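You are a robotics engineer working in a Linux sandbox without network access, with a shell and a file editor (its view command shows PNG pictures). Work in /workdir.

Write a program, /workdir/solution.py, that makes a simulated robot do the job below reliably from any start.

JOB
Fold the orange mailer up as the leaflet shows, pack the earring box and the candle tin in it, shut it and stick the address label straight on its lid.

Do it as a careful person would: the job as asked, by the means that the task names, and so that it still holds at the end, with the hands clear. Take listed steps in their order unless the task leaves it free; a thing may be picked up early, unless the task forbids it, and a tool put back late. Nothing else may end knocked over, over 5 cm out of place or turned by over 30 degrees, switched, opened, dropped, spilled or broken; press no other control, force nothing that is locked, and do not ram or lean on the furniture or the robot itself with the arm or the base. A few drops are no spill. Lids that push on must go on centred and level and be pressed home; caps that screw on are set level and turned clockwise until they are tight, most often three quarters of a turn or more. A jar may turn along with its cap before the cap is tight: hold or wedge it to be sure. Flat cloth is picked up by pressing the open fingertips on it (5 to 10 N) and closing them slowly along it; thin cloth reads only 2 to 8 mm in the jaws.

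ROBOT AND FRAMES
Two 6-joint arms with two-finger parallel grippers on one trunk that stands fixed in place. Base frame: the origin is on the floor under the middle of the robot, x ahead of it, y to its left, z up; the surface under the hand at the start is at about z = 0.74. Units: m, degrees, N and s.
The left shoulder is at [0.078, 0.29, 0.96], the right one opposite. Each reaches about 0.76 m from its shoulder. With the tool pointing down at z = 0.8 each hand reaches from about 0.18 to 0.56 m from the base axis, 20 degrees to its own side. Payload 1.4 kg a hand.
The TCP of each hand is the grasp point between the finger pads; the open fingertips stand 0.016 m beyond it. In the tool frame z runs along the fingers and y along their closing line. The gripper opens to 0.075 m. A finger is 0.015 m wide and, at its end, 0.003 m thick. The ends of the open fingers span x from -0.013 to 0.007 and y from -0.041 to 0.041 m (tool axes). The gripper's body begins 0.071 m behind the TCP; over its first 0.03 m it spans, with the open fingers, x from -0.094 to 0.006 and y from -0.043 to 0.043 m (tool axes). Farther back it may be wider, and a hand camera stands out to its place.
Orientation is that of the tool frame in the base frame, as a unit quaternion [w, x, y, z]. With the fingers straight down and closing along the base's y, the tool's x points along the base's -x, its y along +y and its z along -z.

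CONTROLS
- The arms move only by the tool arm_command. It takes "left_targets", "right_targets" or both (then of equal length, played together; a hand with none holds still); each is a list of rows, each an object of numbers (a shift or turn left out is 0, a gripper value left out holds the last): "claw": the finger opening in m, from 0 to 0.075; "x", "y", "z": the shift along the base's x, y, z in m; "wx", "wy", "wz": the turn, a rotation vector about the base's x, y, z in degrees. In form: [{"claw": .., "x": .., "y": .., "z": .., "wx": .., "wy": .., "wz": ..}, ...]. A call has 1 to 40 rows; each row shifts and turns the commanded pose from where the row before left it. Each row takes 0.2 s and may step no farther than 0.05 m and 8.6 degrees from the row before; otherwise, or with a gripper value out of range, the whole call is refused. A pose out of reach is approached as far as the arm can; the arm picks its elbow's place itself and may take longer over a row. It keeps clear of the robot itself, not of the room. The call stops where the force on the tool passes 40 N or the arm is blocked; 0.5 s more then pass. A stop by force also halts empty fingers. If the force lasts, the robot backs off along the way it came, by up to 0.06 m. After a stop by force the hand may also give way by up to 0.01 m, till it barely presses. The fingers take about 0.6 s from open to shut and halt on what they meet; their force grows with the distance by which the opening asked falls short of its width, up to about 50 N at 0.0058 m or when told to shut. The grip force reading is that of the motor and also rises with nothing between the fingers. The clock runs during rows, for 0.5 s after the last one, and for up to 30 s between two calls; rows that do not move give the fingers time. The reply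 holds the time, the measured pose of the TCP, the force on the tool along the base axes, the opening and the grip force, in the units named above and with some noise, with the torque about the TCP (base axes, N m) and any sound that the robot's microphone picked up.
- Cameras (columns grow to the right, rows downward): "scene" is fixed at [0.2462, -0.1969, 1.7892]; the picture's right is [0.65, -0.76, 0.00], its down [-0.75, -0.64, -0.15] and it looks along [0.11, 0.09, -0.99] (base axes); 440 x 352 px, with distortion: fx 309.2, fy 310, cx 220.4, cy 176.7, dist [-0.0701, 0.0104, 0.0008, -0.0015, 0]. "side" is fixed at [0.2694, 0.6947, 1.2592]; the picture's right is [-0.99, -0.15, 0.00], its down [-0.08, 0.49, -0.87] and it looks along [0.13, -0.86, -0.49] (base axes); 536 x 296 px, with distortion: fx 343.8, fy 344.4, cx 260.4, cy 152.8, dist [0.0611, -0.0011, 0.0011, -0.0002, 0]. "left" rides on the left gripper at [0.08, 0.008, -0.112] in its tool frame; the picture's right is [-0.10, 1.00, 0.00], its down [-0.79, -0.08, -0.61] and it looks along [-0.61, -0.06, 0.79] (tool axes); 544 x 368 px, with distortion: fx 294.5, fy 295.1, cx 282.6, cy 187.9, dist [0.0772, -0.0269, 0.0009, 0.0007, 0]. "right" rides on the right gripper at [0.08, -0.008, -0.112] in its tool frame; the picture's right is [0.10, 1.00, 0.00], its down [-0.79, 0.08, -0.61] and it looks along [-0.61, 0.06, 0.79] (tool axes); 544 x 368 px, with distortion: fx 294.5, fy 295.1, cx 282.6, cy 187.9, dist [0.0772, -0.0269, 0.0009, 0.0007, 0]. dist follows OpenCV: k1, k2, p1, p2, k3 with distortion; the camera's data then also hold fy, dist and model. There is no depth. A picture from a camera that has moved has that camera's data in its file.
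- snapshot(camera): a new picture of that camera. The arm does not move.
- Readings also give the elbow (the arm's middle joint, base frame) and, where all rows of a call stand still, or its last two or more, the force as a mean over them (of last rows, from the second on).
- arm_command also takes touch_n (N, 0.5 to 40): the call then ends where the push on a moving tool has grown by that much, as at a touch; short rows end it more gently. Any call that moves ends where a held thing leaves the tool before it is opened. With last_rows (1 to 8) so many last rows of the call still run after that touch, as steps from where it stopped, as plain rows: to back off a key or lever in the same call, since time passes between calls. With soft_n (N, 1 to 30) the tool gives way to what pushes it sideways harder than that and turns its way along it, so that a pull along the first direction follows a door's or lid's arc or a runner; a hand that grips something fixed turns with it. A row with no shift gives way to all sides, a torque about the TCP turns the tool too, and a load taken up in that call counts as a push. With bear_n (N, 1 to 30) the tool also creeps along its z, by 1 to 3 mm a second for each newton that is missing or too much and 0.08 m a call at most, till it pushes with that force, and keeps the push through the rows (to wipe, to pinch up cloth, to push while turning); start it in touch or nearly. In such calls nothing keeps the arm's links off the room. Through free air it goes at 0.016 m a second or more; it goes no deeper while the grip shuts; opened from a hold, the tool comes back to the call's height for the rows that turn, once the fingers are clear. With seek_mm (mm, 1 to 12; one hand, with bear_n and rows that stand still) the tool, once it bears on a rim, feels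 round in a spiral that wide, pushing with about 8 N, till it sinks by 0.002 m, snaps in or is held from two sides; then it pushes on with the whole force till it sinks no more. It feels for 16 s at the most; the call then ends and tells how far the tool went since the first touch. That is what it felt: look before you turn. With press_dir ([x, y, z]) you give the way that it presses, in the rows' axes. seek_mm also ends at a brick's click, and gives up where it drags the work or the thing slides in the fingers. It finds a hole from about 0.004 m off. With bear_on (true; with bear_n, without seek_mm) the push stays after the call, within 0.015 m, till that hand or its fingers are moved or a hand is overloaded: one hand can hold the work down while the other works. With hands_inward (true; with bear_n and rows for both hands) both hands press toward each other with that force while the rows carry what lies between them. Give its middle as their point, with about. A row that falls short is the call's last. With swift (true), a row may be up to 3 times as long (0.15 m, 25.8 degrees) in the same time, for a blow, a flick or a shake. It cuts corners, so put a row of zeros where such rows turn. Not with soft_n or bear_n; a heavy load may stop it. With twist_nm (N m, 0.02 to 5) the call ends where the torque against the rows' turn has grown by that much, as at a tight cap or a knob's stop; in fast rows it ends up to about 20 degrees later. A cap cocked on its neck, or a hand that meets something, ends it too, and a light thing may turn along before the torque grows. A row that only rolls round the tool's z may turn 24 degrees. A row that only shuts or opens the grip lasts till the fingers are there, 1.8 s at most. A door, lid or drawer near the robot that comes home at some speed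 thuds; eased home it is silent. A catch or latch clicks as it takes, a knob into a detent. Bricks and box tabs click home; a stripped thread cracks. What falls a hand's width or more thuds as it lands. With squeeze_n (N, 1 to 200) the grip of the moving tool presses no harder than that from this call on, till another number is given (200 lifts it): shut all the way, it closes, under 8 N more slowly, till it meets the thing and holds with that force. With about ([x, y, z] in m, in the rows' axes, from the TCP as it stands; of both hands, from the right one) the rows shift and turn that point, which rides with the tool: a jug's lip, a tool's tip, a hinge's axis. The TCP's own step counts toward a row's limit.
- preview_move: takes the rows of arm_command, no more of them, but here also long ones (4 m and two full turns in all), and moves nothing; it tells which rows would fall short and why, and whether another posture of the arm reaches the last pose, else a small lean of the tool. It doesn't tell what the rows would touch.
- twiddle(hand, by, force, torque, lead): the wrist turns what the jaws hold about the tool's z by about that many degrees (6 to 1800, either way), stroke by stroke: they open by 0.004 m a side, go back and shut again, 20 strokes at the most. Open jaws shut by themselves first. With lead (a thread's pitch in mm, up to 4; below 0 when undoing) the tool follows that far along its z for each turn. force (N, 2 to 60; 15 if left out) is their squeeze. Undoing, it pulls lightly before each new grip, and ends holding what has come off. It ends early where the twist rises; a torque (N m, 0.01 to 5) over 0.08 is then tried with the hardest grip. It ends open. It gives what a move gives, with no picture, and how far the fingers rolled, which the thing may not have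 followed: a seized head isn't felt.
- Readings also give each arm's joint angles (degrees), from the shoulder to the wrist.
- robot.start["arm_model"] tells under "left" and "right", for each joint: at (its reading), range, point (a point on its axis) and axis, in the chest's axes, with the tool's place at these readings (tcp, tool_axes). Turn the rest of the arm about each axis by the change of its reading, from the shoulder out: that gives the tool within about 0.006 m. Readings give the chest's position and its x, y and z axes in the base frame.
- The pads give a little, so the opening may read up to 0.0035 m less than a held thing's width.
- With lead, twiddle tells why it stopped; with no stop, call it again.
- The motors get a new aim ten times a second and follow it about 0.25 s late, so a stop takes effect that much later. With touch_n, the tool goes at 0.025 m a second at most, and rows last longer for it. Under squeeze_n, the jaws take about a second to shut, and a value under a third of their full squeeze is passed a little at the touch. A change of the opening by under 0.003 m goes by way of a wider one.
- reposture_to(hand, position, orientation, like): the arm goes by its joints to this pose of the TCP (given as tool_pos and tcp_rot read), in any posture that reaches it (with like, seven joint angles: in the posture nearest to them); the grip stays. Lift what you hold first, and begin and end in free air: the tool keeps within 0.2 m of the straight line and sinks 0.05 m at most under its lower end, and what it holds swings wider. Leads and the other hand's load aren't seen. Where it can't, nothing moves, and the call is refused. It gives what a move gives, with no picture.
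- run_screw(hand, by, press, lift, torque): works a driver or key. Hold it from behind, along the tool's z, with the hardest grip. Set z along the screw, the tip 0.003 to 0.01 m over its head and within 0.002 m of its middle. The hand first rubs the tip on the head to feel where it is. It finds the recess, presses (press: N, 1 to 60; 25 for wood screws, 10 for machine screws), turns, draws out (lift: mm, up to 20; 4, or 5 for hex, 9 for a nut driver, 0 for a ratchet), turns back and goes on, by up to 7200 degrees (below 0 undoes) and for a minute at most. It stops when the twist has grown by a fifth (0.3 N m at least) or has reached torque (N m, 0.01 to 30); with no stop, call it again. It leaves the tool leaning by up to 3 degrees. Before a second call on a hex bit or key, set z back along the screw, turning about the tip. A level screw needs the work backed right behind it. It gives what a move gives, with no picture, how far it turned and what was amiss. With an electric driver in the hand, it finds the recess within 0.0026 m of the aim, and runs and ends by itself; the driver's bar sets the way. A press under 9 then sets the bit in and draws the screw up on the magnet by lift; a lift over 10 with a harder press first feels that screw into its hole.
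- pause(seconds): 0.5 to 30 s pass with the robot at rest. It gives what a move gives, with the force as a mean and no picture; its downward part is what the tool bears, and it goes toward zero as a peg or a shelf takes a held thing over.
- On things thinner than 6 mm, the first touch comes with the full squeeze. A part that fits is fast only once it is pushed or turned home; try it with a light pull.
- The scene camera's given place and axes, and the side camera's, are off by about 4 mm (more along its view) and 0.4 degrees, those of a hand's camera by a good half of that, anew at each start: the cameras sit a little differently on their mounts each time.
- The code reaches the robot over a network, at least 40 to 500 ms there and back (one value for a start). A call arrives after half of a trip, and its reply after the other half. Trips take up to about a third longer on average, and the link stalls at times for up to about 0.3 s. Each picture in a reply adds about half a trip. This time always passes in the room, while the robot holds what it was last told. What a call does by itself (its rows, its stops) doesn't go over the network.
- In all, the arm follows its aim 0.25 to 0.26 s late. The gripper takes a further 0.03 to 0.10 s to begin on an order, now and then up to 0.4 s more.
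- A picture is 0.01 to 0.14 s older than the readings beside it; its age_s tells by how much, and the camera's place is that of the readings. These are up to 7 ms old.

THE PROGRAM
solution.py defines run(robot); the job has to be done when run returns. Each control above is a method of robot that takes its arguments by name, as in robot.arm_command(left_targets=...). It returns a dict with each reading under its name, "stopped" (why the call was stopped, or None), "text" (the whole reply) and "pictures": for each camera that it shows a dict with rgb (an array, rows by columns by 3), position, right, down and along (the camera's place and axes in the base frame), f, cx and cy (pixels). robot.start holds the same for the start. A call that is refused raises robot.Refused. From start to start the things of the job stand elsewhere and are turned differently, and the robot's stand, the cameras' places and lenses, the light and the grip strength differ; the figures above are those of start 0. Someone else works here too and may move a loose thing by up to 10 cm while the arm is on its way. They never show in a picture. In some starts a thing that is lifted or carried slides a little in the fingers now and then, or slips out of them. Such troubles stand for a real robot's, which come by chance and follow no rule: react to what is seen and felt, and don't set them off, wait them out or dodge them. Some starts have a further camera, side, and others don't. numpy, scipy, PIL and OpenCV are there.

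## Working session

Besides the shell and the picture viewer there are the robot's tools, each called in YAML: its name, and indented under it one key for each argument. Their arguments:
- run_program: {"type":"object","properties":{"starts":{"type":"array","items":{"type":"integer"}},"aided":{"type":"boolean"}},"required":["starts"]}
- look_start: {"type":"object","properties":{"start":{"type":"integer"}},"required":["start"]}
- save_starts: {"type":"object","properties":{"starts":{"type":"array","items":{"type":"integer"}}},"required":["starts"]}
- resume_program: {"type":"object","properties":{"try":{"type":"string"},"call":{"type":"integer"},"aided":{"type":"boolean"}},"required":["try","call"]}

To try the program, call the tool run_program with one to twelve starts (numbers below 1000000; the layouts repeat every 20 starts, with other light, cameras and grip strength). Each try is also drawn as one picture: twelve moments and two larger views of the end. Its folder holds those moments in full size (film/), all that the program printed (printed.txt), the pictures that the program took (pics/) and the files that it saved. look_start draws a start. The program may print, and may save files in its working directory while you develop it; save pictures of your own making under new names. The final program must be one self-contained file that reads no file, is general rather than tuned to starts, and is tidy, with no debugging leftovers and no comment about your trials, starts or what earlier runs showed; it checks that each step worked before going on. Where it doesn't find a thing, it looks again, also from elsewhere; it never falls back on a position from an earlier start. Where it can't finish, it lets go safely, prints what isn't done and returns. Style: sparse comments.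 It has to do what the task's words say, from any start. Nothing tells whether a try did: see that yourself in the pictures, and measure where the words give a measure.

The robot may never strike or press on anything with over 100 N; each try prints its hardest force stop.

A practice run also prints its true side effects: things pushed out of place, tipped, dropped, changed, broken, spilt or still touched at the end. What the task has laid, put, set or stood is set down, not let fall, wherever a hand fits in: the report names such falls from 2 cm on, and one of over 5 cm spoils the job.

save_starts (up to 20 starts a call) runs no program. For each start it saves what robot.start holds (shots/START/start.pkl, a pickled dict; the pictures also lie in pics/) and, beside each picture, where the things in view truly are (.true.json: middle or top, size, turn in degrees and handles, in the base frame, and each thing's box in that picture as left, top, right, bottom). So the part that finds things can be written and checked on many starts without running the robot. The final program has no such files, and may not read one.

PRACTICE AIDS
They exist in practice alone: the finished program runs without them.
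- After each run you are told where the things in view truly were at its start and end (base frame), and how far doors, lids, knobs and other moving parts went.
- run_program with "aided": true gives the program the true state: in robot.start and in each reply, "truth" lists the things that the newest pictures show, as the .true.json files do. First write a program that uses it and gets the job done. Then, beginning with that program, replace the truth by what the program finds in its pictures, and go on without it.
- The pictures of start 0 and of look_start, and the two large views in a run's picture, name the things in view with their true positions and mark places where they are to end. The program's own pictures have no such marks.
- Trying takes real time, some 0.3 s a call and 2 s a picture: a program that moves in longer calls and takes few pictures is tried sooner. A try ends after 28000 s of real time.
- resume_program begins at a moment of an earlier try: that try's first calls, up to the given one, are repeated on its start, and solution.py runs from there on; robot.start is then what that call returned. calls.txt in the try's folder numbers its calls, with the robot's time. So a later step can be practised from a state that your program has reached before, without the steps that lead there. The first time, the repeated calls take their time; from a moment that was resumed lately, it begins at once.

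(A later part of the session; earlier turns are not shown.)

```bash
cd /workdir; cat dev/stages.py; cat dev/lab3.py
```

```text
from lab3 import *
H=tilt(-90,28,0); HOLD=(-50,-51.5,17)
def config(x,pitch,z=17):
    global H,HOLD
    H=tilt(-90,pitch,0); HOLD=(x,-51.5,z)
def pinch_front(L,s,**k):
    """the other hand takes the front wall"""
    f=L.ang('front wall'); y=-51.5-36/np.tan(np.radians(f))
    z=HOLD[2]-1; goes(L,s,other=((HOLD[0]-(85-z)*H[0,2]*0.85,y,85),H,46,0),**k)
    both(L,s,other=[((HOLD[0],y+2,z+14),N,N,N,N,100),((HOLD[0],y+4,z),N,N,N,N,60)],settle=True)
    both(L,s,other=[((HOLD[0],-52.5,z),N,0)],hold=3,tag='pinch')
def slide(L,s,cx,cy,yaw):
    c0=L.o[:2].copy(); y0=np.degrees(np.arctan2(L.M[1,0],L.M[0,0])); P=[]; h='left' if s>0 else 'right'
    for t in (0.25,0.5,0.75,1):
        L.setup(*(c0+t*(np.array([cx,cy])-c0)),y0+t*(yaw-y0)); P.append(L.way(h,mir([((HOLD[0],-52.5,17.5),H,0,0,N,100)],s)[0]))
    L.move({h:P})
def press(L,s,F=14): both(L,s,other=[(HOLD,H,0,0,(0,0,-F),60)])
def ears(L,s):
    def back(e,F):
        x,y=polar(35,-e)+polar(7,90-e); k=(-15,45,90,125,155)
        R=lean(np.interp(e,k,(0,-20,-40,-55,-60)),np.interp(e,k,(42,42,35,30,25)),np.interp(e,k,(0,-15,-20,-25,-30)))
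        return ((80+x,51.5+y,12),R,2,0,(*polar(F,-90-e),0),80)
    def front(e,F):
        x,y=polar(35,e)+polar(7,e-90)
        return ((80+x,-51.5+y,12),lean(-60,30,np.interp(e,(0,90,155),(-15,-5,0))),2,0,(*polar(F,90+e),0),80)
    goes(L,s,work=((150,80,30),lean(0,42,0),2,0))
    both(L,s,work=[((135,74,14),N,N,N,N,100),back(-15,0)],settle='right' if s>0 else 'left')
    for es in ((10,45),(70,90),(110,125),(140,155)): both(L,s,work=[back(e,3.2) for e in es],tag=es[-1])
    L.pause(3)
    both(L,s,work=[back(120,0),back(80,0),back(55,0),((140,0,35),N,N,N,N,150),((155,-75,35),lean(-60,30,-15)),((125,-75,14),),front(-15,0)],tag='rest')
    for es in ((10,45),(70,90),(110,125),(140,155)): both(L,s,work=[front(e,3.2) for e in es],tag=es[-1])
    L.pause(3)
    both(L,s,work=[front(120,0),front(80,0),front(55,0),((145,-15,35),N,N,N,N,150)],tag='rest')
def lid_up(L,s):
    R=tilt(0,0,40)
    both(L,s,work=[((160,20,60),R,2,0,N,150),((160,120,90),),((108,118,90),N,N,N,N,100),((108,75,100),),((108,56,100),N,N,N,(0,-1,0),60)],tag='lid')
    L.pause(2)
    both(L,s,work=[((108,80,100),N,N,N,N,60),((165,80,95),N,N,N,N,150)],tag='off')
def roll(L,s,y=-5):
    U=tilt(0,0,24); B=tilt(0,30,15)
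    goes(L,s,work=((216,-30,30),U,2,1))
    both(L,s,other=[(HOLD,H,0,0,N,100),((HOLD[0],-51.5,44),N,0,N,N,60)],work=[((216,-30,12),N,2,1,N,60),((216,-30,3),U)],tag='raised')
    both(L,s,work=[((204,-30,2),N,N,N,(-3,0,0),50)],tag='under')
    def chord(f,Ln,Fa,Ft,R=U,v=50):
        x,z=polar(Ln,f); fx,fz=polar(-Fa,f)+polar(Ft,f+90)
        return ((83.2+x,-30,z-12),R,2,1,(fx,0,fz),v)
    both(L,s,other=[(HOLD,N,0,N,N,60),(N,N,0,N,(0,0,-14),60)],work=[chord(10,120,4,1),chord(14,119,4.5,1.5)],tag='down')
    def push(a,b,F,claw,r=40,R=B,y=y):
        p,n=flap_pt(a,b/2,b/2,r,y,3); return (p,R,claw,1,n*F,60)
    both(L,s,work=[chord(25,118,4,2),chord(38,117,3,2.4)],tag='38')
    both(L,s,work=[push(50,20,2.5,2,R=tilt(0,15,22),y=-20),push(70,20,2.5,20)],tag='70')
    both(L,s,work=[push(80,22,3,40),push(90,26,3.5,56)],tag='90')
    both(L,s,work=[push(90,65,4,56)],tag='90,65')
    both(L,s,work=[push(90,95,4,56)],tag='90,95')
    both(L,s,work=[push(90,115,3,56,42)],tag='90,115')
    both(L,s,work=[((43,y,30),tilt(0,30,10),50,1,(0,0,-3),50)],tag='down')
    for c,z in ((38,24),(26,22),(16,22),(7,22)):
        both(L,s,work=[((81-c/2,y,z),tilt(0,30,c/6),c,0,(-1,0,-c/12),50)],hold=1,tag='sq%d'%c)
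U=tilt(0,0,24); B=tilt(0,30,15)
def chord(f,Ln,Fa,Ft,R=U,v=50,dz=-12):
    x,z=polar(Ln,f); fx,fz=polar(-Fa,f)+polar(Ft,f+90)
    return ((83.2+x,-30,z+dz),R,2,1,(fx,0,fz),v)
def push(a,b,F,claw,r=40,R=B,y=-5,v=60):
    p,n=flap_pt(a,b/2,b/2,r,y,3); return (p,R,claw,1,n*F,v)
def lift_flap(L,s):
    goes(L,s,work=((216,-30,30),U,2,1))
    both(L,s,other=[(HOLD,H,0,0,N,100),((HOLD[0],-51.5,44),N,0,N,N,60)],work=[((216,-30,12),N,2,1,N,60),((216,-30,3),U)],tag='raised')
    both(L,s,work=[((204,-30,2),N,N,N,(-3,0,0),50)],tag='under')
    both(L,s,other=[(HOLD,N,0,N,N,60),(N,N,0,N,(0,0,-14),60)],work=[chord(10,120,4,1),chord(14,119,4.5,1.5)],tag='down')
    both(L,s,work=[chord(25,118,4,2),chord(38,117,3,2.4)],tag='38')
    both(L,s,work=[push(50,20,2.5,2,R=tilt(0,15,22),y=-20),push(70,20,2.5,2)],tag='70')
    both(L,s,work=[push(50,10,0,2,R=tilt(0,15,22),v=150),push(25,0,0,2,R=tilt(0,0,30),v=150),((215,-5,50),tilt(0,0,40),N,N,N,150)],tag='off')
def lid_up2(L,s):
    R=tilt(0,0,40)
    both(L,s,work=[((205,90,80),R,2,0,N,150),((160,125,90),),((108,118,90),N,N,N,N,100),((108,75,100),),((108,56,100),N,N,N,(0,-1,0),60)],tag='lid')
    L.pause(2)
    both(L,s,work=[((108,80,100),N,N,N,N,60),((165,85,95),N,N,N,N,150),((215,70,70),),((215,-5,50),)],tag='off')
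def roll_over(L,s,y=-5):
    both(L,s,work=[push(25,0,0,2,R=tilt(0,0,30),v=150),push(50,10,1,2,R=tilt(0,15,22),v=100),push(70,20,2.5,20)],tag='70')
    both(L,s,work=[push(80,22,3,40),push(90,26,3.5,56)],tag='90')
    both(L,s,work=[push(90,65,4,56)],tag='90,65')
    both(L,s,work=[push(90,95,4,56)],tag='90,95')
    both(L,s,work=[push(90,115,3,56,42)],tag='90,115')
    both(L,s,work=[((43,y,30),tilt(0,30,10),50,1,(0,0,-3),50)],tag='down')
    both(L,s,work=[((62,y,26),tilt(0,30,6),38,0,(-1,0,-3),50),((68,y,26),tilt(0,30,4),26,0,(-1,0,-2),50)],hold=1,tag='sq26')
    G=tilt(0,30,1)
    both(L,s,work=[((72,y,32),G,16,0,(0,0,-1),30),((78,y,38),G,12,0,N,30)],hold=1,tag='sq12')
    both(L,s,work=[((79,y,38),G,0,0,N,50)],hold=5,tag='sq',squeeze_n=16)
    for z in (28,20,12): both(L,s,work=[((79,y,z),G,0,0,(0,0,-12),30)],tag='slide')
    both(L,s,work=[((79,y,18),G,0,0,N,30)],squeeze_n=200)
    both(L,s,work=[((79,y,18),G,30)],hold=2,tag='open')
    both(L,s,work=[((80,y-30,90),N,N,N,N,120)],tag='up')
def let_go(L,s):
    both(L,s,other=[(HOLD,H,0,0,N,60),((HOLD[0],-55,HOLD[2]),N,30)],hold=2)
    both(L,s,other=[((HOLD[0]-70*H[0,2],-58,85),N,N,N,N,120)],tag='off')
def seat(L,s):
    R=tilt(-45,0,0)
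    both(L,s,work=[((79,0,80),R,4,0,N,120),((79,0,66),N,N,N,N,60)],settle='right' if s>0 else 'left')
    both(L,s,work=[((79,0,60),N,N,N,N,25),(N,N,N,N,(0,0,-12),40)],tag='12')
    both(L,s,work=[(N,N,N,N,(0,0,-22),40)],hold=2,tag='22')
    both(L,s,work=[((79,0,62),N,N,N,N,80),((85,-10,95),N,N,N,N,120)],tag='off')
def pack(L,name,x,az):
    t=L.known[name]; c=L.M.T@(np.array(t['centre'])-L.o)*1000; R=tilt(az,25,0); up=-R[:,2]/-R[2,2]
    c[2]=4; w=70 if 'tin' in name else 64
    L.go(left=(c+70*up,R,w,0)); L.mv(left=[(c+25*up,N,N,N,N,120)],settle=True); L.mv(left=[(c,N,N,N,N,50)],tag='at')
    L.mv(left=[(c,N,0)],hold=5,tag='grip',squeeze_n=20)
    Rp=tilt(0,25,0); op=L.arms['left'].opening*1000 if not L.dry() else 45
    L.mv(left=[(c+[0,0,100],N,0,N,N,150),((-200,-15,95),Rp),((x,-15,95),),((x,3,70),),((x,4,28),N,N,N,N,120)],settle=True,carrying=True,tag='over')
    L.mv(left=[((x,5,7),N,N,N,(0,0,-2),40)],tag='down'); L.mv(left=[((x,5,7),N,op+7)],hold=3,tag='open')
    L.mv(left=[((x,0,65),N,N,N,N,120),((x,-25,100),)],tag='up',squeeze_n=200); print(L.see('left').get(name))
def pinch_lid(L,s):
    """the other hand takes the lid through its flat wing"""
    A=L.angles(); G=tilt(90,-50,0); d=-G[:,2]; y=51.5+122/np.tan(np.radians(A['back']+A['lid']/2)); p=np.array([-42,y,120])
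    goes(L,s,other=(p+95*d,G,40,0)); both(L,s,other=[(p+30*d,N,N,N,N,120),(p,N,N,N,N,60)],settle=True)
    both(L,s,other=[(p,N,0)],hold=3,tag='pinch'); both(L,s,other=[((-42,53,120),N,0,N,N,50)],tag='upright')
    return (-42,53,120),G
def flap(L,s,hold):
    def w(e,F):
        y,z=polar(40,90+e)+polar(6,e); k=(-20,45,90,125,155); f=polar(F,180+e)
        R=lean(np.interp(e,k,(-70,-70,-70,-60,-60)),np.interp(e,k,(60,55,45,45,45)),np.interp(e,k,(5,0,-5,-25,-38)))
        return ((25,53+y,158+z),R,2,0,(0,*f),80),(hold[0],hold[1],0,0,(0,*(-f*[1,0])),80)
    goes(L,s,work=((110,85,240),w(-20,0)[0][1],2,0)); both(L,s,work=[w(-20,0)[0]],settle='right' if s>0 else 'left')
    for es in ((5,25),(45,70),(90,110),(125,140)):
        P=[w(e,5.5) for e in es]; both(L,s,work=[p[0] for p in P],other=[p[1] for p in P],tag=es[-1])
    L.pause(15); print(L.state())
    P=[w(e,0) for e in (130,100,70)]; both(L,s,work=[p[0] for p in P]+[((120,0,200),N,N,N,N,150)],other=[p[1] for p in P],tag='rest')
def let_lid(L,s,hold):
    both(L,s,other=[(hold[0],hold[1],30)],hold=2); both(L,s,other=[(hold[0]-100*hold[1][:,2],N,N,N,N,120)],tag='off')
def wing(L,s,hold=None):
    y0=51.5+115/np.tan(np.radians(L.ang('back wall')))
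    def w(e,F):
        d=np.clip(e+18,0,62); r=np.interp(e,(44,80),(28,40)); off=7.5+(49-r)*np.tan(np.radians(np.clip(d-e,0,18)))
        x,y=polar(r,-e)+polar(off-np.interp(e,(62,120),(0,4)),90-e); R=lean(-d,*polar(55,-d))
        return ((72+x,y0+y-F/5*(not hold)*np.interp(e,(0,45,90,135),(10,8,0,-6)),np.interp(e,(44,80),(104,107))),R,2,0,(*polar(F,-90-e),0),80)
    goes(L,s,work=((140,y0+35,125),lean(0,55,0),2,0))
    both(L,s,work=[w(-22,0)],settle='right' if s>0 else 'left')
    for es in ((0,20),(35,50),(65,80),(95,110),(125,140),(150,160)): both(L,s,work=[w(e,np.interp(e,(60,110),(4.8,3.8))) for e in es],other=hold and [(*hold,0,0,(*polar(np.interp(e,(60,110),(4.8,3.8)),90-e),0),80) for e in es],tag=es[-1])
    L.pause(10); print(L.state())
    both(L,s,work=[w(130,0),w(100,0),w(70,0),((135,-25,130),N,N,N,N,150)],other=hold and [(*hold,0,0,N,80)],tag='rest')
def close(L,s):
    hinge=np.array([51.5,1.5])+polar(57.8,L.ang('back wall')); R0=tilt(90,30,0)
    def v(th,b,w,F,rho,speed=60):
        y,z=hinge+polar(100-b,90+th)+polar(1.5,th)
        return ((15,y,z),turn((rho,0,0))@R0,w,-1,(0,*F),speed)
    th0=L.ang('back wall')+L.ang('lid')-90
    p=v(th0,10,26,(0,0),0); goes(L,s,work=(np.array(p[0])+[15,8,35],*p[1:4]))
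    both(L,s,work=[(np.array(p[0])+[0,5,14],N,N,N,N,80)],settle='right' if s>0 else 'left',tag='over')
    both(L,s,work=[(np.array(p[0])+[0,2,0],N,N,N,(0,0,-2),40),v(th0,16,26,(0,-5),0)],tag='in')
    both(L,s,work=[v(0,20,26,(-3,-9),0)],tag=0)
    for th,F,rho in ((12,(-2,-9),0),(25,(-1,-7),0),(40,(0,-5),10),(52,(0,-4),22),(60,(0,-3.7),30),(68,(0,-3.5),36)):
        both(L,s,work=[v(th,26,26,F,rho)],tag=th)
    both(L,s,work=[v(70,26,50,(0,-4),25)],hold=1,tag='open')
    both(L,s,work=[v(80,26,56,(0,-5),5)],tag=80); both(L,s,work=[v(88,26,56,(0,-6),-10)],tag=88)
    both(L,s,work=[v(91,26,56,(0,-10),-15)],tag=91); L.pause(10); print(L.state())
    both(L,s,work=[v(88,26,56,(0,0),-15),((15,-25,120),N,N,N,N,60)],tag='off')
def crank(L,s,pt,normal,Rf,F0,chunks,hold=None,react=None,start=None):
    """pt(e): tip place, normal(e): push direction; the force adapts to the lag"""
    h='right' if s>0 else 'left'; a=L.arms[h]; F=F0; m=lambda v:MIR@v if s<0 else v
    for es in chunks:
        both(L,s,work=[(pt(e),Rf(e),2,0,F*normal(e),70) for e in es],other=hold and [(*hold,0,0,react(F*normal(e)),70) for e in es],tag=es[-1])
        e=es[-1]; n=L.M@m(normal(e)); q=a.aim
        c=1000*(Way(*[0*n,np.eye(3),0]).p*0+chain(q+a.give(q,n),a.sg)[0]+chain(q+a.give(q,n),a.sg)[1]@TIP-chain(q,a.sg)[0]-chain(q,a.sg)[1]@TIP)@n
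        lag=(L.o+L.M@m(np.array(pt(e)))/1000-a.tip())@n*1000
        load=(F+lag/c); lag+=0.2*c*load
        F=float(np.clip(F+0.7*lag/c,0.7*F0,1.4*F0))
        if not L.dry(): print('     c %.1f lag %.1f load %.1f F %.1f'%(c,lag,load,F))
def flap2(L,s,hold):
    k=(-20,45,90,125,155)
    pt=lambda e:np.r_[25,np.array([53,160])+polar(43,90+e)+polar(5,e)]
    Rf=lambda e:lean(np.interp(e,k,(-70,-70,-70,-60,-60)),np.interp(e,k,(60,55,45,45,45)),np.interp(e,k,(5,0,-5,-25,-38)))
    nf=lambda e:np.r_[0,polar(1,180+e)]
    goes(L,s,work=((110,85,240),Rf(-20),2,0)); both(L,s,work=[(pt(-16),Rf(-16),2,0,N,80)],settle='right' if s>0 else 'left')
    crank(L,s,pt,nf,Rf,8.5,((0,12),(30,),(48,),(66,),(84,),(102,),(120,),(136,)),hold,lambda f:-f*[0,1,0])
    L.pause(15); print(L.state())
    both(L,s,work=[(pt(e),Rf(e),2,0,N,80) for e in (125,100,70)]+[((120,0,200),N,N,N,N,150)],other=[(*hold,0,0,N,80)],tag='rest')
from core import *
import pickle,glob
np.set_printoptions(suppress=True,linewidth=200)
OFF17={'left':np.array([0.66,-1.55,2.4,-2.63,0.72,1.49]),'right':np.array([-0.94,0.66,0.12,0.72,-0.99,-2.21])}
N=None
TRUE={'front wall':'front','back wall':'back','lid':'lid','tuck flap':'flap',**{a+' '+b:c+d for a,d in(('right','+'),('left','-')) for b,c in(('front ear','front ear'),('back ear','back ear'),('outer wall','outer'),('wall top','top'),('inner wall','inner'),('lid wing','wing'))}}
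class Lab(Rig):
    """fingertip places in mm in the mailer's frame"""
    def __init__(s,robot,run=None,n=0):
        Rig.__init__(s,robot); s.n=n; s.log=[]; s.states={}; s.last={}; s.truth={}
        if run:
            s.states={k:v for k,v in pickle.load(open(glob.glob('/workdir/runs/%s_*/states.pkl'%run)[0],'rb')).items() if k<=n}
            s.__dict__.update(pickle.loads(s.states[n]))
            for a in s.arms.values(): a.lost=getattr(a,'lost',False); a.reset=getattr(a,'reset',False)
    def dry(s): return type(s.robot).__name__=='Mock'
    def keep(s): s.states[s.n]=pickle.dumps({k:v for k,v in s.__dict__.items() if k not in('robot','log','states','n','obstacles')})
    def call(s,control,**a):
        if control!='arm_command': s.keep()
        r=Rig.call(s,control,**a); s.n+=1
        if 'truth' in r: s.truth={t['name']:t for t in r['truth']}
        s.known={**s.truth,**getattr(s,'known',{})} if s.dry() else {**getattr(s,'known',{}),**s.truth}
        s.log.append((control,r,{h:a.q.copy() for h,a in s.arms.items()},{h:a.opening for h,a in s.arms.items()}))
        notes=[l for l in r['text'].split('\n') if not l.startswith(('t:','left_','right_','chest','truth','stops so far','stopped')) and 'joints allow' not in l and l.strip()]
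        if control!='snapshot' and (r['stopped'] or notes): print('  !',s.n,r['stopped'],notes)
        return r
    def move(s,*a,**k): s.keep(); return Rig.move(s,*a,**k)
    def save(s): s.keep(); pickle.dump(s.log,open('log.pkl','wb')); pickle.dump(s.states,open('states.pkl','wb'))
    def setup(s,cx,cy,yaw,off=None):
        s.o=np.array([cx,cy,TABLE]); s.M=rz(yaw)
        if off:
            for h in HANDS: s.arms[h].offset=off[h]
    def way(s,h,w):
        """w=(xyz, R, claw, finger, force, speed); R, claw, finger, speed are sticky"""
        w=list(w)+[None]*6; l=s.last.get(h,[None,None,40,0,None,150])
        for k in (0,1,2,3,5):
            if w[k] is None: w[k]=l[k]
        s.last[h]=w[:6]
        W=Way(s.o+s.M@(np.array(w[0],float)/1000),s.M@w[1],w[2]/1000,w[3],s.M@np.array((0,0,0) if w[4] is None else w[4],float),w[5]/1000)
        q,room=solve(W.p,W.R,SIDE[h])
        if room<2: print('  REACH',h,np.round(w[0]),q.round(),round(room,1))
        return W
    def mv(s,left=None,right=None,tag='',settle=False,**kw):
        paths={h:[s.way(h,w) for w in p] for h,p in (('left',left),('right',right)) if p}
        stop=s.move(paths,**kw)
        if stop and 'touch_n' not in kw: raise Trouble('stopped at call %d: %s'%(s.n,stop))
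        if settle: s.settle(*(paths if settle is True else [settle]))
        for h in paths if tag and not s.dry() else ():
            a=s.arms[h]
            print(s.n,tag,h[0],'cmd',np.round(s.last[h][0]).astype(int),'at',(s.M.T@(a.tip(s.last[h][3])-s.o)*1000).round(1),'F',(s.M.T@a.force).round().astype(int),'op',round(a.opening*1000,1),s.state() if h==list(paths)[-1] else '')
    def angles(s): return {v:s.known['orange mailer '+k]['now'] for k,v in TRUE.items() if 'orange mailer '+k in s.known}
    def obstacles(s):
        I=np.eye(3); B=TRUNK+[(I,np.array([0.433,-0.323,0.778]),np.array([0.075,0.06,0.04])),(I,np.array([0.8,0,0.9]),np.array([0.12,0.4,0.2]))]
        B+=[(I,np.array(s.known[n]['centre']),np.array([0.033,0.033,0.009])) for n in ('earring box','candle tin') if n in s.known]
        return B+panel_boxes(fold({**s.angles(),**getattr(s,'assume',{})},s.M,s.o*1000))
    def go(s,tag='',margin=0.02,**goals):
        s.keep(); s.travel({h:s.way(h,w) for h,w in goals.items()},margin)
    def ang(s,n): return s.known.get('orange mailer '+n,{}).get('now',np.nan)
    def state(s):
        T=s.truth; ab=lambda n:''.join(w[0] if w not in ('lid','wing') else w[:2] for w in n.split()[2:])
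        m=T.get('orange mailer'); pos=''
        if m: pos='%s y%+.0f t%s'%((s.M.T@(np.array(m['centre'])-s.o)*1000).round().astype(int),wrap(m['yaw']-np.degrees(np.arctan2(s.M[1,0],s.M[0,0]))),m['tilt'])
        return '| '+pos+' '+' '.join('%s=%.0f'%(ab(n),t['now']) for n,t in sorted(T.items()) if 'now' in t and n.startswith('orange') and abs(t['now'])>0.9)
    def see(s,*cams):
        T={}
        for c in cams or ('side',): s.call('snapshot',camera=c); T.update(s.truth)
        s.truth=T
        if not s.dry(): print('  ',s.n,'SEE',s.state())
        return T
    def track(s,*cams):
        if s.dry(): return s.see(*cams)
        m=(s.see(*cams) if cams else s.truth)['orange mailer']; s.setup(*m['centre'][:2],m['yaw'])
    def pause(s,t): s.call('pause',seconds=t)
from card import *
def on(panel,ang,pose,pt,R):
    Rp,tp=fold(ang,*pose)[panel]; return Rp@np.array(pt,float)+tp,Rp@R
def tipped(a):
    R=rx(-a); o=np.array([0,51.5,1.5]); return R,o-R@o
FLAT=(np.eye(3),np.zeros(3))
def backframe(L):
    m=L.truth['orange mailer back wall']['centre']; yaw=L.truth['orange mailer']['yaw']
    c=np.array(m[:2])-(rz(yaw)@[0,0.0804,0])[:2]; L.setup(*c,yaw)
def lean(az,lx,ly): return turn((-ly,lx,0))@tilt(az)
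MIR=np.diag([-1.,1,1])
def mir(path,s):
    """mirror a right-side path to the left (s=-1)"""
    if s>0: return path
    out=[]
    for w in path:
        w=list(w)+[None]*(6-len(w))
        if w[0] is not None: w[0]=MIR@np.array(w[0],float)
        if w[1] is not None: w[1]=MIR@w[1]@np.diag([1.,-1,1])
        if w[3] is not None: w[3]=-w[3]
        if w[4] is not None: w[4]=MIR@np.array(w[4],float)
        out.append(w)
    return out
def both(L,s,work=None,other=None,**k):
    w,o=('right','left') if s>0 else ('left','right')
    L.mv(**{h:mir(p,s) for h,p in ((w,work),(o,other)) if p},**k)
def goes(L,s,work=None,other=None,**k):
    w,o=('right','left') if s>0 else ('left','right')
    L.go(**{h:mir([p],s)[0] for h,p in ((o,other),(w,work)) if p},**k)
def flap_pt(a,b1,b2,r,y=0,off=1.5):
    """point on the right inner panel's outer face, r from its crease, and the inward normal"""
    R,t=fold({'outer+':a,'top+':b1,'inner+':b2})['inner+']
    return R@[148+r,y,1.5-off]+t,R[:,2]
```

```bash
cd /workdir; cat dev/c7.py; echo ------; cat dev/c8.py; echo ------; cat dev/c1.py; echo -----; cat dev/tools.py; echo ----; cat solution.py
```

```text
from c1 import *
def scenes():
    for s in range(20):
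        d=pickle.load(open(f'/workdir/shots/{s}/start.pkl','rb')); arms={h:Arm(h,d) for h in HANDS}
        yield s,View(d['pictures']['scene'],*camera_of(d['pictures']['scene']),[a.body() for a in arms.values()],(.01,.001))
    for s in (17,1,9,16,7):
        v=pickle.load(open(f'/workdir/runs/053_start{s}/views.pkl','rb'))[0]
        yield s,View(v['pic'],*camera_of(v['pic']),[spheres(v['q'][h],SIDE[h],75) for h in HANDS],(.01,.001))
def top(v,z=0):
    g,uv=from_above(v,z); return np.stack([v.at(v.rgb[...,k],uv,0) for k in range(3)],-1).astype(np.uint8)
if __name__=='__main__':
  ims=[]
  for s,v in scenes():
    pose,q=find_flat(v); st,ev=fit([v],flat(pose),dict(x=20,y=20,yaw=10)); T=tools.truth(s)['orange mailer']
    print(s,'%.2f'%q,np.round([st['x']-T['centre'][0]*1000,st['y']-T['centre'][1]*1000,wrap(st['yaw']-T['yaw'])]),end='; ')
    m=bare_table(v,st); im=top(v); im[m]=im[m]*[.6,1,.6]; im=np.ascontiguousarray(im[::-1,::-1][20:,20:-50]); cv2.putText(im,str(s),(4,16),0,0.6,(0,0,255),2); ims.append(im)
  tools.montage(ims,5,'/workdir/v/a.png',0.9)
------
from c7 import *
ims=[]
for s,v in scenes():
    T=tools.truth(s); t0=time.time(); st,ev=fit([v],flat(find_blank(v)),dict(x=20,y=20,yaw=10)); m=T['orange mailer']; e=np.array([st['x']-m['centre'][0]*1000,st['y']-m['centre'][1]*1000]); out=[]; G=[]
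    for n in (BOX,TIN,LABEL):
        f=find(v,n,(GRID[...,0]>200)&(GRID[...,0]<760)&(np.abs(GRID[...,1])<560))
        if f and n!=LABEL: G.append(f[0])
        out.append('%s %.2f %s %.0f'%(n[:3],f[1],(f[0][:2]-e-np.array(T[n]['centre'][:2])*1000).round(),wrap((f[0][2]-T[n]['yaw'])*(2 if n==BOX else n==LABEL))/(2 if n==BOX else 1)) if f else n[:3]+' none')
    R=Room([v],st,G); print(s,' | '.join(out),R.front,R.right,'%.1f s'%(time.time()-t0))
    im=top(v); im[R.low==0]=im[R.low==0]*[.5,.5,1]+[0,0,0]; im[R.tall<=0]=im[R.tall<=0]*[1,.5,.5]; im[int((R.front-60)/3)]=(0,255,0); im[:,int((R.right+750)/3)]=(0,255,0)
    im=np.ascontiguousarray(im[::-1,::-1][20:,40:-30]); cv2.putText(im,str(s),(4,16),0,0.6,(0,0,255),2); ims.append(im)
tools.montage(ims[::2],5,'/workdir/v/a.png',0.8)
------
import sys,pickle,time; sys.path.insert(0,'/workdir/src')
from vision import *
import tools
np.set_printoptions(suppress=True,precision=2,linewidth=220)
def mount(sg):
    along=np.array([-0.6092,-sg*0.06,0.7907]); along/=norm(along); r=np.cross(along,[0,0,1]); r/=norm(r)
    return np.array([79.5,sg*7.8,-111.7]),np.c_[r,np.cross(along,r),along]
def campose(p):
    R=np.c_[p['right'],p['down'],p['along']]; u,_,v=np.linalg.svd(R); return np.array(p['position'])*1000-TABLE,u@v
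def flat(p): return dict({n:0.0 for n in NAMES[1:]},x=p[0],y=p[1],yaw=p[2])
def draw(v,state,reach=2):
    im=cv2.resize(v.rgb.astype(np.uint8),None,fx=2,fy=2,interpolation=cv2.INTER_CUBIC); fr=shape(state)
    im[cv2.resize(v.open,None,fx=2,fy=2)==0]//=2
    w,P,n,m,o,s=edges(v,fr,reach)
    for u in v.project(rim_of(fr)[0][np.setdiff1d(s,w)]): cv2.circle(im,tuple((u*2+.5).round().astype(int).tolist()),1,(255,0,255),-1)
    for u,a in zip(v.project(P),o): cv2.circle(im,tuple((u*2+.5).round().astype(int).tolist()),1,(0,200,0) if a else (0,255,255),-1)
    return im
if __name__=='__main__':
  out={}; ims=[]
  for s in (17,1,9,16,7):
    V=pickle.load(open(f'/workdir/runs/053_start{s}/views.pkl','rb')); T=tools.truth(s)['orange mailer']
    bodies=lambda v:[spheres(v['q'][h],SIDE[h],v['op'][h]*1000) for h in HANDS]
    t0=time.time(); sc=View(V[0]['pic'],*campose(V[0]['pic']),bodies(V[0]),(0.01,0.001)); pose,q=find_flat(sc); t1=time.time()
    st,ev=fit([sc],flat(pose),dict(x=20,y=20,yaw=10))
    print(s,pose,round(q,2),[round(st[k],1) for k in('x','y','yaw')],T['centre'],T['yaw'],sum(ev['found'].values()),sum(ev['sought'].values()),'t %.2f %.2f'%(t1-t0,time.time()-t1))
    st=flat((T['centre'][0]*1000,T['centre'][1]*1000,st['yaw'])); rec=[]
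    for v in V[1:]:
        h=v['cam']; sg=SIDE[h]; p,R=campose(v['pic']); m,Rm=mount(sg); Rt=R@Rm.T; q=solve(p-Rt@m,Rt,sg)[0]
        w=View(v['pic'],p,R,bodies(v),(25,5)); t0=time.time()
        _,ev=fit([w],st,{},(30,22,15,10,6,4,2.5,2,2))
        f,a=sum(ev['found'].values()),sum(ev['sought'].values())
        print('  ',h[0],q.round(),(q-v['q'][h]).round(1),f,a,ev['total'],'%.2f'%(time.time()-t0))
        rec.append(dict(h=h,q=q,p=w.p,R=w.R,H=ev['information'],found=f,sought=a,drag=v['drag'][h]))
        if s==9 and len(ims)<4 and len(rec)>3: ims.append(draw(w,st))
    out[s]=st,rec
  pickle.dump(out,open('cal.pkl','wb')); tools.montage(ims,2,'/workdir/v/a.png',0.8)
-----
import numpy as np, cv2, json, pickle, glob
from PIL import Image
def loadpic(path):
    c=json.load(open(path.replace('.png','.json')))
    for k in ('position','right','down','along','dist'): c[k]=np.array(c[k],float)
    c['rgb']=np.array(Image.open(path).convert('RGB'))
    return c
def project(c,P):
    P=np.asarray(P,float); d=P-c['position']
    z=d@c['along']; x=d@c['right']/z; y=d@c['down']/z
    k1,k2,p1,p2,k3=c['dist']; r2=x*x+y*y
    g=1+r2*(k1+r2*(k2+r2*k3))
    u=x*g+2*p1*x*y+p2*(r2+2*x*x); v=y*g+p1*(r2+2*y*y)+2*p2*x*y
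    bad=(z<0.01)|(r2>2.0)
    return np.stack([np.where(bad,-1e3,u*c['f']+c['cx']),np.where(bad,-1e3,v*c['fy']+c['cy'])],-1)
def topview(c,z=0.742,x0=0.1,x1=0.95,y0=-0.6,y1=0.6,res=0.001):
    xs=np.arange(x1,x0,-res); ys=np.arange(y1,y0,-res)
    X,Y=np.meshgrid(xs,ys,indexing='ij')
    uv=project(c,np.stack([X,Y,np.full_like(X,z)],-1)).astype(np.float32)
    return cv2.remap(c['rgb'],uv[...,0],uv[...,1],cv2.INTER_CUBIC)
def truth(s):
    T={}
    for f in glob.glob(f'/workdir/shots/{s}/pics/*.true.json'):
        for t in json.load(open(f))['things']: T[t['name']]=t
    return T
def montage(ims,cols,path,scale=1.0):
    ims=[cv2.resize(i,None,fx=scale,fy=scale,interpolation=cv2.INTER_CUBIC if scale>1 else cv2.INTER_AREA) if scale!=1 else i for i in ims]
    h=max(i.shape[0] for i in ims); w=max(i.shape[1] for i in ims)
    M=np.zeros((h*((len(ims)+cols-1)//cols),w*cols,3),np.uint8)
    for k,i in enumerate(ims):
        M[(k//cols)*h:(k//cols)*h+i.shape[0],(k%cols)*w:(k%cols)*w+i.shape[1]]=i
    Image.fromarray(M).save(path)
----
import sys; sys.path.insert(0,'/workdir/dev')
from lab3 import *
def run(robot):
    L=Lab(robot); T={t['name']:t for t in robot.start['truth']}
    from tools import truth
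    import os,re
    s=int(re.search(r'start(\d+)',os.getcwd()).group(1))%20; T=truth(s)
    c=np.array(T['orange mailer']['centre'])+rz(T['orange mailer']['yaw'])@[0,0.04,0]; lab=np.array(T['address label']['centre']); I=np.eye(3)
    B=TRUNK+[(I,np.array([0.85,0,0.9]),np.array([0.2,0.8,0.2])),(I,np.array([0.4,lab[1]-0.25,1]),np.array([0.8,0.1,0.6])),(I,np.array([0.5,0,0.77]),np.array([0.3,0.8,0.05]))]
    L.obstacles=lambda:B; BX=[np.array(v) for v in zip(*B)]; out=[]
    def snap(cam):
        r=L.call('snapshot',camera=cam); p=r['pictures'][cam]
        out.append(dict(cam=cam,pic=p,q={h:a.q.copy() for h,a in L.arms.items()},op={h:a.opening for h,a in L.arms.items()},drag={h:a.drag.copy() for h,a in L.arms.items()},truth=r['truth']))
    park={h:Way((0.27,SIDE[h]*0.29,0.98),tilt(0,0),0.075) for h in HANDS}
    try:
        L.travel(park); L.pause(0.5); snap('scene'); snap('left'); snap('right')
        rng=np.random.default_rng(s)
        for h in HANDS:
            sg=SIDE[h]; C=[]
            for _ in range(3000):
                R=tilt(rng.uniform(-130,130),rng.uniform(-35,35),rng.uniform(-45,45)); al=R@[-0.6092,-sg*0.06,0.7907]
                if al[2]>-0.55: continue
                p=c+np.r_[rng.uniform(-.06,.06,2),0]-al*rng.uniform(0.24,0.4)-R@[0.0795,sg*0.0078,-0.1117]; q,room=solve(p,R,sg)
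                o=L.arms['left' if sg<0 else 'right']
                if room>8 and gap(spheres(q,sg,0.075),BX)>0.02 and apart(spheres(q,sg,0.075),spheres(o.q,o.sg,0.075))>0.05: C.append((q,p,R))
            Q=np.array([x[0] for x in C]); pick=[int(np.argmin(np.linalg.norm(Q-Q.mean(0),axis=1)))]
            while len(pick)<9: pick.append(int(np.argmax(np.min([np.linalg.norm(Q-Q[k],axis=1) for k in pick],0))))
            for k in sorted(pick,key=lambda k:Q[k][5]):
                q,p,R=C[k]
                try: L.travel({h:Way(p+R@TIP,R,0.075)})
                except Trouble as e: print(e); continue
                L.pause(0.5); snap(h)
            L.travel({h:park[h]})
    finally: pickle.dump(out,open('views.pkl','wb'))
```

```bash
cd /workdir; for r in 021 027 028 029; do echo "=== $r"; cat runs/${r}_*/solution.py; done; echo; cat dev/d6.py | head -30
```

```text
=== 021
import sys; sys.path.insert(0,'/workdir/dev')
from lab3 import *
def run(robot):
    L=Lab(robot,'015',6)
    try:
        L.track('side','right'); a=L.arms['right']
        A=tilt(-90,0,-48); X=30
        def arc(an,F=2.7,along=None,v=70):
            y,z=polar(np.interp(an,(50,85),(158,138)),an); f=polar(np.interp(an,(0,40,70),(7,6,0)) if along is None else along,-an)+polar(F*min(1,an/15),90-an)
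            return ((X,51.5-y,z),tilt(-90,0,np.interp(an,(70,120),(8,28))),45,-1,(0,*f),v)
        B=tilt(-90,0,8)
        L.mv(left=[((-20,98,40),A,2,0,N,150),((-20,98,12),)],right=[((X,-120,30),B,45,-1,N,150),((X,-120,10),)])
        L.mv(left=[((-20,98,3),N,N,N,N,30),(N,N,N,N,(0,0,-20),60)],right=[((X,-120,-3),N,N,N,N,30),(N,N,N,N,(0,0,-2))],tag='down')
        L.mv(right=[((X,-108,-3),N,N,N,(0,0,-2),40),(N,N,N,N,(0,7,-2),80)],hold=1,tag='edge')
        L.mv(right=[arc(k,v=50) for k in (3,6,10,15,20,30)],tag=30)
        L.mv(right=[arc(k) for k in (40,50,60,70,80,90)],tag=90)
        for top in (100,110,120):
            L.mv(right=[arc(k) for k in range(top-20,top+1,10)],tag=top)
            L.mv(right=[arc(k,0,0,100) for k in range(top-10,top-45,-10)],tag='rest')
        L.see('right','side','left')
        L.mv(left=[((-20,98,3),N,N,N,N,100),((-20,140,60),N,N,N,N,150),((-20,230,130),tilt(-90,0,-10))],tag='off')
        L.see('right','side','left')
    finally: L.save()
=== 027
import sys; sys.path.insert(0,'/workdir/dev')
from lab3 import *
def run(robot):
    L=Lab(robot,'021',10)
    try:
        a=L.arms['right']; X=30; T=lambda r: tilt(-90,0,r); B=T(6); C=T(29)
        L.mv(left=[(N,N,N,N,(0,-4,-27),60)])
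        def arc(an,r,R,along,F,v,o=48):
            y,z=polar(r,an); f=polar(along,-an)+polar(F*min(1,an/15),90-an)
            return ((X,51.5-y,z-3*(an<12)),R,o,-1,(0,*f),v)
        L.mv(right=[((X,-125,8),B,72,-1,N,150),((X,-120,8),)],hold=2)
        L.mv(right=[((X,-120,-3),N,N,N,N,30),(N,N,N,N,(0,0,-3)),((X,-108,-3),N,N,N,(0,0,-3),40),(N,N,N,N,(0,4,-3),60)],tag='edge')
        L.mv(right=[arc(0.5,159,B,5,2.5,40,72)]+[arc(k,159,T(6-k/6),12,2.5,60,72) for k in (2,5,10,15,20,30,40,48)],tag=48)
        if L.ang('back wall')<20: return
        L.mv(right=[arc(46,159,B,0,0,150),arc(35,185,B,0,0,150),arc(12,185,C,0,0,150)],tag='rest')
        L.mv(right=[arc(15,142,C,0,0,100)]+[arc(k,140,C,np.interp(k,(25,60),(2,0)),2.7,100) for k in range(25,96,10)],tag=95)
        for top in (100,110,120):
            L.mv(right=[arc(k,140,C,0,2.7,100) for k in range(top-10,top+1,10)],tag=top)
            L.mv(right=[arc(k,140,C,0,0,120) for k in range(top-10,top-45,-10)],tag='rest')
        L.see('right','side','left')
        L.mv(left=[((-20,98,3),N,N,N,N,100),((-20,140,60),N,N,N,N,150),((-20,230,130),tilt(-90,0,-10))],tag='off')
        L.see('right','side','left')
    finally: L.save()
=== 028
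import sys; sys.path.insert(0,'/workdir/dev')
from lab3 import *
def run(robot):
    L=Lab(robot,'027',14)
    try:
        a=L.arms['right']; X=30; T=lambda r: tilt(-90,0,r); B=T(6); C=T(33)
        def arc(an,r,R,along,F,v,o=48):
            y,z=polar(r,an); f=polar(along,-an)+polar(F*min(1,an/15),90-an)
            return ((X,51.5-y,z),R,o,-1,(0,*f),v)
        L.mv(right=[((X,-70,110),B,60,-1,N,200),((X,-130,60),C),((X,-125,5),C,N,N,N,100),((X,-86,7),C,N,N,(0,4,1),60)],tag='under')
        L.mv(right=[arc(k,139,C,np.interp(k,(15,60),(3,0)),2.7,100) for k in range(15,96,10)],tag=95)
        for top in (100,110,120):
            L.mv(right=[arc(k,139,C,0,2.7,100) for k in range(top-10,top+1,10)],tag=top)
            L.mv(right=[arc(k,139,C,0,0,120) for k in range(top-10,top-45,-10)],tag='rest')
        L.see('right','side','left')
        L.mv(left=[((-20,98,3),N,N,N,N,100),((-20,140,60),N,N,N,N,150),((-20,230,130),tilt(-90,0,-10))],tag='off')
        L.see('right','side','left')
    finally: L.save()
=== 029
import sys; sys.path.insert(0,'/workdir/dev')
from lab3 import *
def run(robot):
    L=Lab(robot,'028',26)
    try:
        a=L.arms['right']; X=20; T=lambda r: tilt(-90,0,r); C=T(40)
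        L.mv(right=[((30,-40,120),N,N,N,N,100)]); L.see('side','right','left')
        def frame():
            m=L.truth['orange mailer back wall']['centre']; yaw=L.truth['orange mailer']['yaw']
            c=np.array(m[:2])-(rz(yaw)@[0,0.0804,0])[:2]; L.setup(*c,yaw)
        frame()
        def arc(an,F,v,r=135):
            y,z=polar(r,an); f=polar(F,90-an)
            return ((X,51.5-y,z+2),C,2,0,(0,*f),v)
        L.mv(left=[((0,245,20),T(-25),2,0,N,150),((0,245,3),N,N,N,N,30),(N,N,N,N,(0,0,-15),60)],right=[arc(45,0,150)])
        for top,wait in ((119,0),(119,15),(135,0),(150,0),(165,0),(178,0),(178,15)):
            L.mv(right=[arc(k,2,150) for k in np.linspace(60,top-8,6)]+[arc(top,2.5,80)],tag=top)
            if wait: L.pause(wait); print(L.state())
            L.mv(right=[arc(k,0,200) for k in np.linspace(top-10,45,6)],tag='rest')
        L.pause(20); L.see('side')
    finally: L.save()

from lab3 import *; from tools import truth
def flat(head,dip,cam):
    """tool pointing along heading, dipped, closing in the vertical plane; cam=+1: camera to the left of the heading"""
    z=np.r_[polar(np.cos(np.radians(dip)),head),-np.sin(np.radians(dip))]; x=cam*np.r_[polar(1,head+90),0]
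    return np.c_[x,np.cross(z,x),z]
TB=[np.array(v) for v in zip(*TRUNK)]
def ok(tip,R,sg,claw=0.016):
    q,room=solve(tip-R@TIP,R,sg); B=spheres(q,sg,claw)
    return room>4 and gap((B[0][22:],B[1][22:]),TB)>0.005
if __name__=='__main__':
  for s in range(20):
    T=truth(s); l=T.get('address label'); f=T.get('label feeder')
    if not l: print(s,'no label'); continue
    c=np.array(l['centre']); M=rz(l['yaw']); tip=c+M@[0,-0.026,0]; out=[]
    for rel in (0,-45,-90,45,90):
        best=[next((d for d in range(0,75,5) if ok(tip,flat(l['yaw']+90+rel,d,cam),-1)),99) for cam in (1,-1)]
        out.append('%d:%d/%d'%(rel,*best))
    print(s,c[:2],l['yaw'],' '.join(out),f and (f['size'],(M.T@(np.array(f['centre'])-c)).round(3)))
  for cx in (0.36,0.40,0.44,0.48):
    for cy in (-0.1,0,0.1):
      for yaw in (-90,-60,-30):
        tip=np.array([cx,cy,0.815])+rz(yaw)@[0.01,-0.026,0]
        print((cx,cy,yaw),[next((d for d in range(0,75,5) if ok(tip,flat(yaw+90,d,cam),-1)),99) for cam in (1,-1)],end=' ')
      print()
```

```bash
cd /workdir; for r in 040 045 046 047 050 051 052; do echo "=== $r"; cat runs/${r}_*/solution.py; done
```

```text
=== 040
import sys; sys.path.insert(0,'/workdir/dev')
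from stages import *
def run(robot):
    L=Lab(robot,'029',39); s=1
    try:
        X=20; T=lambda r: tilt(-90,0,r); C=T(40); G=rz(-18)@T(90)
        def arc(an,F,v,r=135):
            y,z=polar(r,an); return ((X,51.5-y,z+2),C,2,0,(0,*polar(F,90-an)),v)
        L.pause(30); print(L.state())
        L.mv(right=[arc(k,0,200) for k in np.linspace(140,55,6)],tag='rest'); L.see('side','right')
        backframe(L); a0=L.ang('back wall'); f0=L.ang('front wall')
        if L.dry(): a0=85
        def g(a,f,d=14,o=0,F=(0,0),v=100,X=32):
            p,R=on('front',{'front':f},tipped(a),(X,-51.5-d,1.5),G)
            return (p,R,o,0,(0,*F),v)
        L.mv(left=[((0,245,3),N,N,N,N,100),((0,260,60),N,N,N,N,150),((-20,300,160),T(0))],right=[((32,-40,150),tilt(-90,15,20),40,0,N,150),g(a0,f0,68,40,v=150),g(a0,f0,14,40,v=80)],settle='right',tag='over')
        L.mv(right=[g(a0,f0)],hold=3,tag='pinch')
        for a,b in ((70,72),(55,62),(35,68),(15,88),(0,106)):
            F=polar(3.6*(a<60),-90-a)+polar(4*(20<a<60),-a)+[0,-3*(a==0)]
            L.mv(right=[g(a,b-a,F=F,v=70)],tag=(a,b-a))
        L.pause(4)
        L.mv(right=[g(0,70,F=(0,-1))],tag='back'); L.mv(right=[g(0,70,o=50)],hold=3); L.mv(right=[g(0,70,100,o=50)],tag='up')
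        L.track('side','right')
        if L.dry(): L.assume={'back':80,'front':64}; L.known['orange mailer front wall']['now']=64; L.setup(0.385,-0.017,-24)
        L.go(right=((90,-300,150),tilt(-20,15),2,0))
        H0=tilt(-90,10,0); pinch_front(L,s,H0); slide(L,s,0.385,0.034,-90,H0)
        both(L,s,other=[((-50,-54,17),N,24)],hold=3); both(L,s,other=[((-50,-54,16),H)]); both(L,s,other=[((-50,-52.5,16),N,0)],hold=3); press(L,s); L.track('side','left','right')
        ears(L,s); lid_up(L,s); L.track('side','right'); roll(L,s)
        L.see('side','right'); L.pause(2)
        both(L,s,work=[((80,-5,22),N,30)],hold=2,tag='open')
        both(L,s,work=[((80,-25,85),N,N,N,N,100)],tag='up'); L.see('side','right')
    finally: L.save()
=== 045
import sys; sys.path.insert(0,'/workdir/dev')
from stages import *
def run(robot):
    L=Lab(robot,'044',130); s=1
    try:
        both(L,s,work=[((79,-5,18),tilt(0,30,1),30)],squeeze_n=200)
        both(L,s,work=[((80,-35,90),N,N,N,N,120)],tag='up'); let_go(L,s); L.track('side','right','left')
        if L.dry(): L.known['orange mailer front wall']['now']=80
        goes(L,s,other=((-150,-75,90),tilt(0,0,-20),2,0))
        s=-1; config(-42,24)
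        pinch_front(L,s); slide(L,s,0.39,0.01,-90); press(L,s); L.track('side','left')
        ears(L,s); lift_flap(L,s); L.track('side','left'); lid_up2(L,s); L.track('side','left'); roll_over(L,s)
        L.see('side','left')
    finally: L.save()
=== 046
import sys; sys.path.insert(0,'/workdir/dev')
from stages import *
def run(robot):
    L=Lab(robot,'045',195); s=-1; config(-42,24)
    try:
        let_go(L,-1); L.go(right=((150,-40,110),tilt(-45,0,0),4,0)); seat(L,-1); L.go(left=((-190,-40,110),tilt(0,0,0),4,0)); seat(L,1)
        L.go(right=((200,-80,130),tilt(0,0,0),2,0)); L.track('side','scene')
        pack(L,'candle tin',27,-90); a=wrap(L.known['earring box']['yaw']-np.degrees(np.arctan2(L.M[1,0],L.M[0,0]))); print(a,L.known['earring box'])
        pack(L,'earring box',-29,(a-90+90)%180-90)
        L.go(left=((-200,-40,130),tilt(0,0,0),2,0)); L.track('side','scene')
        s=1; hold=pinch_lid(L,s); L.track('side','right'); wing(L,s,hold); L.track('side','right'); flap(L,s,hold); let_lid(L,s,hold); L.see('side','left')
    finally: L.save()
=== 047
import sys; sys.path.insert(0,'/workdir/dev')
from stages import *
def run(robot):
    L=Lab(robot,'046',213); config(-42,24)
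    try:
        L.track('side','scene')
        pack(L,'candle tin',28,-60); L.go(left=((-250,-20,150),tilt(0,0,0),60,0)); L.see('scene','left')
        a=wrap(L.known['earring box']['yaw']-np.degrees(np.arctan2(L.M[1,0],L.M[0,0]))); print(a,L.known['earring box'])
        pack(L,'earring box',-31,a%180-90)
        L.go(left=((-200,-40,130),tilt(0,0,0),2,0)); L.track('side','scene')
        s=1; pinch_front(L,s); press(L,s); wing(L,s); L.see('side','right')
    finally: L.save()
=== 050
import sys; sys.path.insert(0,'/workdir/dev')
from stages import *
def run(robot):
    L=Lab(robot,'049',290); config(-45,36,30)
    try:
        pinch_front(L,-1); press(L,-1); wing(L,-1); let_go(L,-1)
        if L.dry(): L.assume={'wing+':103,'wing-':103}
        L.go(right=((170,-80,130),tilt(0,0,0),2,0)); L.track('side','left'); close(L,-1); L.see('side','left')
    finally: L.save()
=== 051
import sys; sys.path.insert(0,'/workdir/dev')
from stages import *
from d6 import flat
def lab(L,*c):
    T=L.see(*c); t=T.get('address label'); print('   label',t and {k:v for k,v in t.items() if k not in('name','box')})
def run(robot):
    L=Lab(robot,'050',336)
    try:
        L.track('side'); box=(*L.o[:2],np.degrees(np.arctan2(L.M[1,0],L.M[0,0])))
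        L.go(left=((-130,-20,170),tilt(-60,20,0),2,0))
        L.setup(0.388,-0.325,-88); L.assume={}; L.obstacles=lambda:TRUNK+[(np.eye(3),np.array([0.423,-0.323,0.778]),np.array([0.075,0.06,0.04])),(np.eye(3),np.array([0.39,0,0.77]),np.array([0.06,0.09,0.035]))]
        L.go(right=((0,-20,150),tilt(0,0,0),20,0)); lab(L,'right')
        G=flat(90,48,-1)
        L.go(right=((0,-65,110),G,20,0)); L.mv(right=[((0,-50,76),N,N,N,N,80)],settle=True,tag='near'); lab(L,'right')
        L.mv(right=[((0,-26,74),N,N,N,N,40)],settle=True,tag='in'); lab(L,'right')
        L.mv(right=[((0,-26,74),N,0)],hold=4,tag='shut'); lab(L,'right')
        L.mv(right=[((0,-45,80),N,0,N,N,30)],tag='pull'); lab(L,'right')
        L.mv(right=[((0,-70,100),N,0,N,N,30)],tag='pull'); lab(L,'right')
        L.mv(right=[((0,-70,150),N,0,N,N,50)],tag='pull'); lab(L,'right','left','side')
    finally:
        L.__dict__.pop('obstacles',0); L.save()
=== 052
import sys; sys.path.insert(0,'/workdir/dev')
from stages import *
from d6 import flat
def lab(L,*c):
    T=L.see(*c); t=T.get('address label')
    if t: print('   label',(L.M.T@(np.array(t['centre'])-L.o)*1000).round(),t['yaw'],t['tilt'],t['foot_top_z'])
def run(robot):
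    L=Lab(robot,'051',361)
    try:
        L.setup(0.389,0.007,-79)
        for a in L.arms.values(): a.bias*=0
        G=flat(90,48,-1); far=np.array([39,60]); x=10
        P=tilt(-100,38,0)
        L.go(left=((-75,25,110),P,2,0))
        tip=lambda a,r=64:(x,*(far+polar(r,180-a)))
        L.mv(right=[((330,0,170),G,0,0,N,120),((x,-5,150),),(np.add(tip(48),(0,0,10)),N,N,N,N,60)],settle=True,tag='over',carrying=True); lab(L,'left')
        L.mv(right=[(tip(46,63),N,N,N,N,20)],tag='touch'); lab(L,'left')
        L.mv(right=[(tip(a,62),N,N,N,N,30) for a in (36,26)],tag='26'); lab(L,'left')
        L.mv(right=[(tip(a,63),N,N,N,N,30) for a in (16,6)],tag='6'); lab(L,'left')
        L.mv(left=[((x-5,27,75),N,N,N,N,80),((x-5,27,60),N,N,N,N,30),(N,N,N,N,(0,0,-6),40)],hold=2,tag='press'); lab(L,'left')
        L.mv(right=[(tip(6,63),N,0.0+12)],hold=3,tag='open'); lab(L,'left')
        L.mv(right=[((x,-42,66),N,N,N,N,20)],tag='back'); lab(L,'left')
        L.mv(right=[((x,-70,72),N,N,N,N,40),((x+40,-80,120),N,N,N,N,100)],tag='off'); lab(L,'left')
        L.mv(left=[((x-5,27,62),N,N,N,N,60),((-40,10,100),N,N,N,N,100)],tag='off'); lab(L,'left')
    finally: L.save()
```

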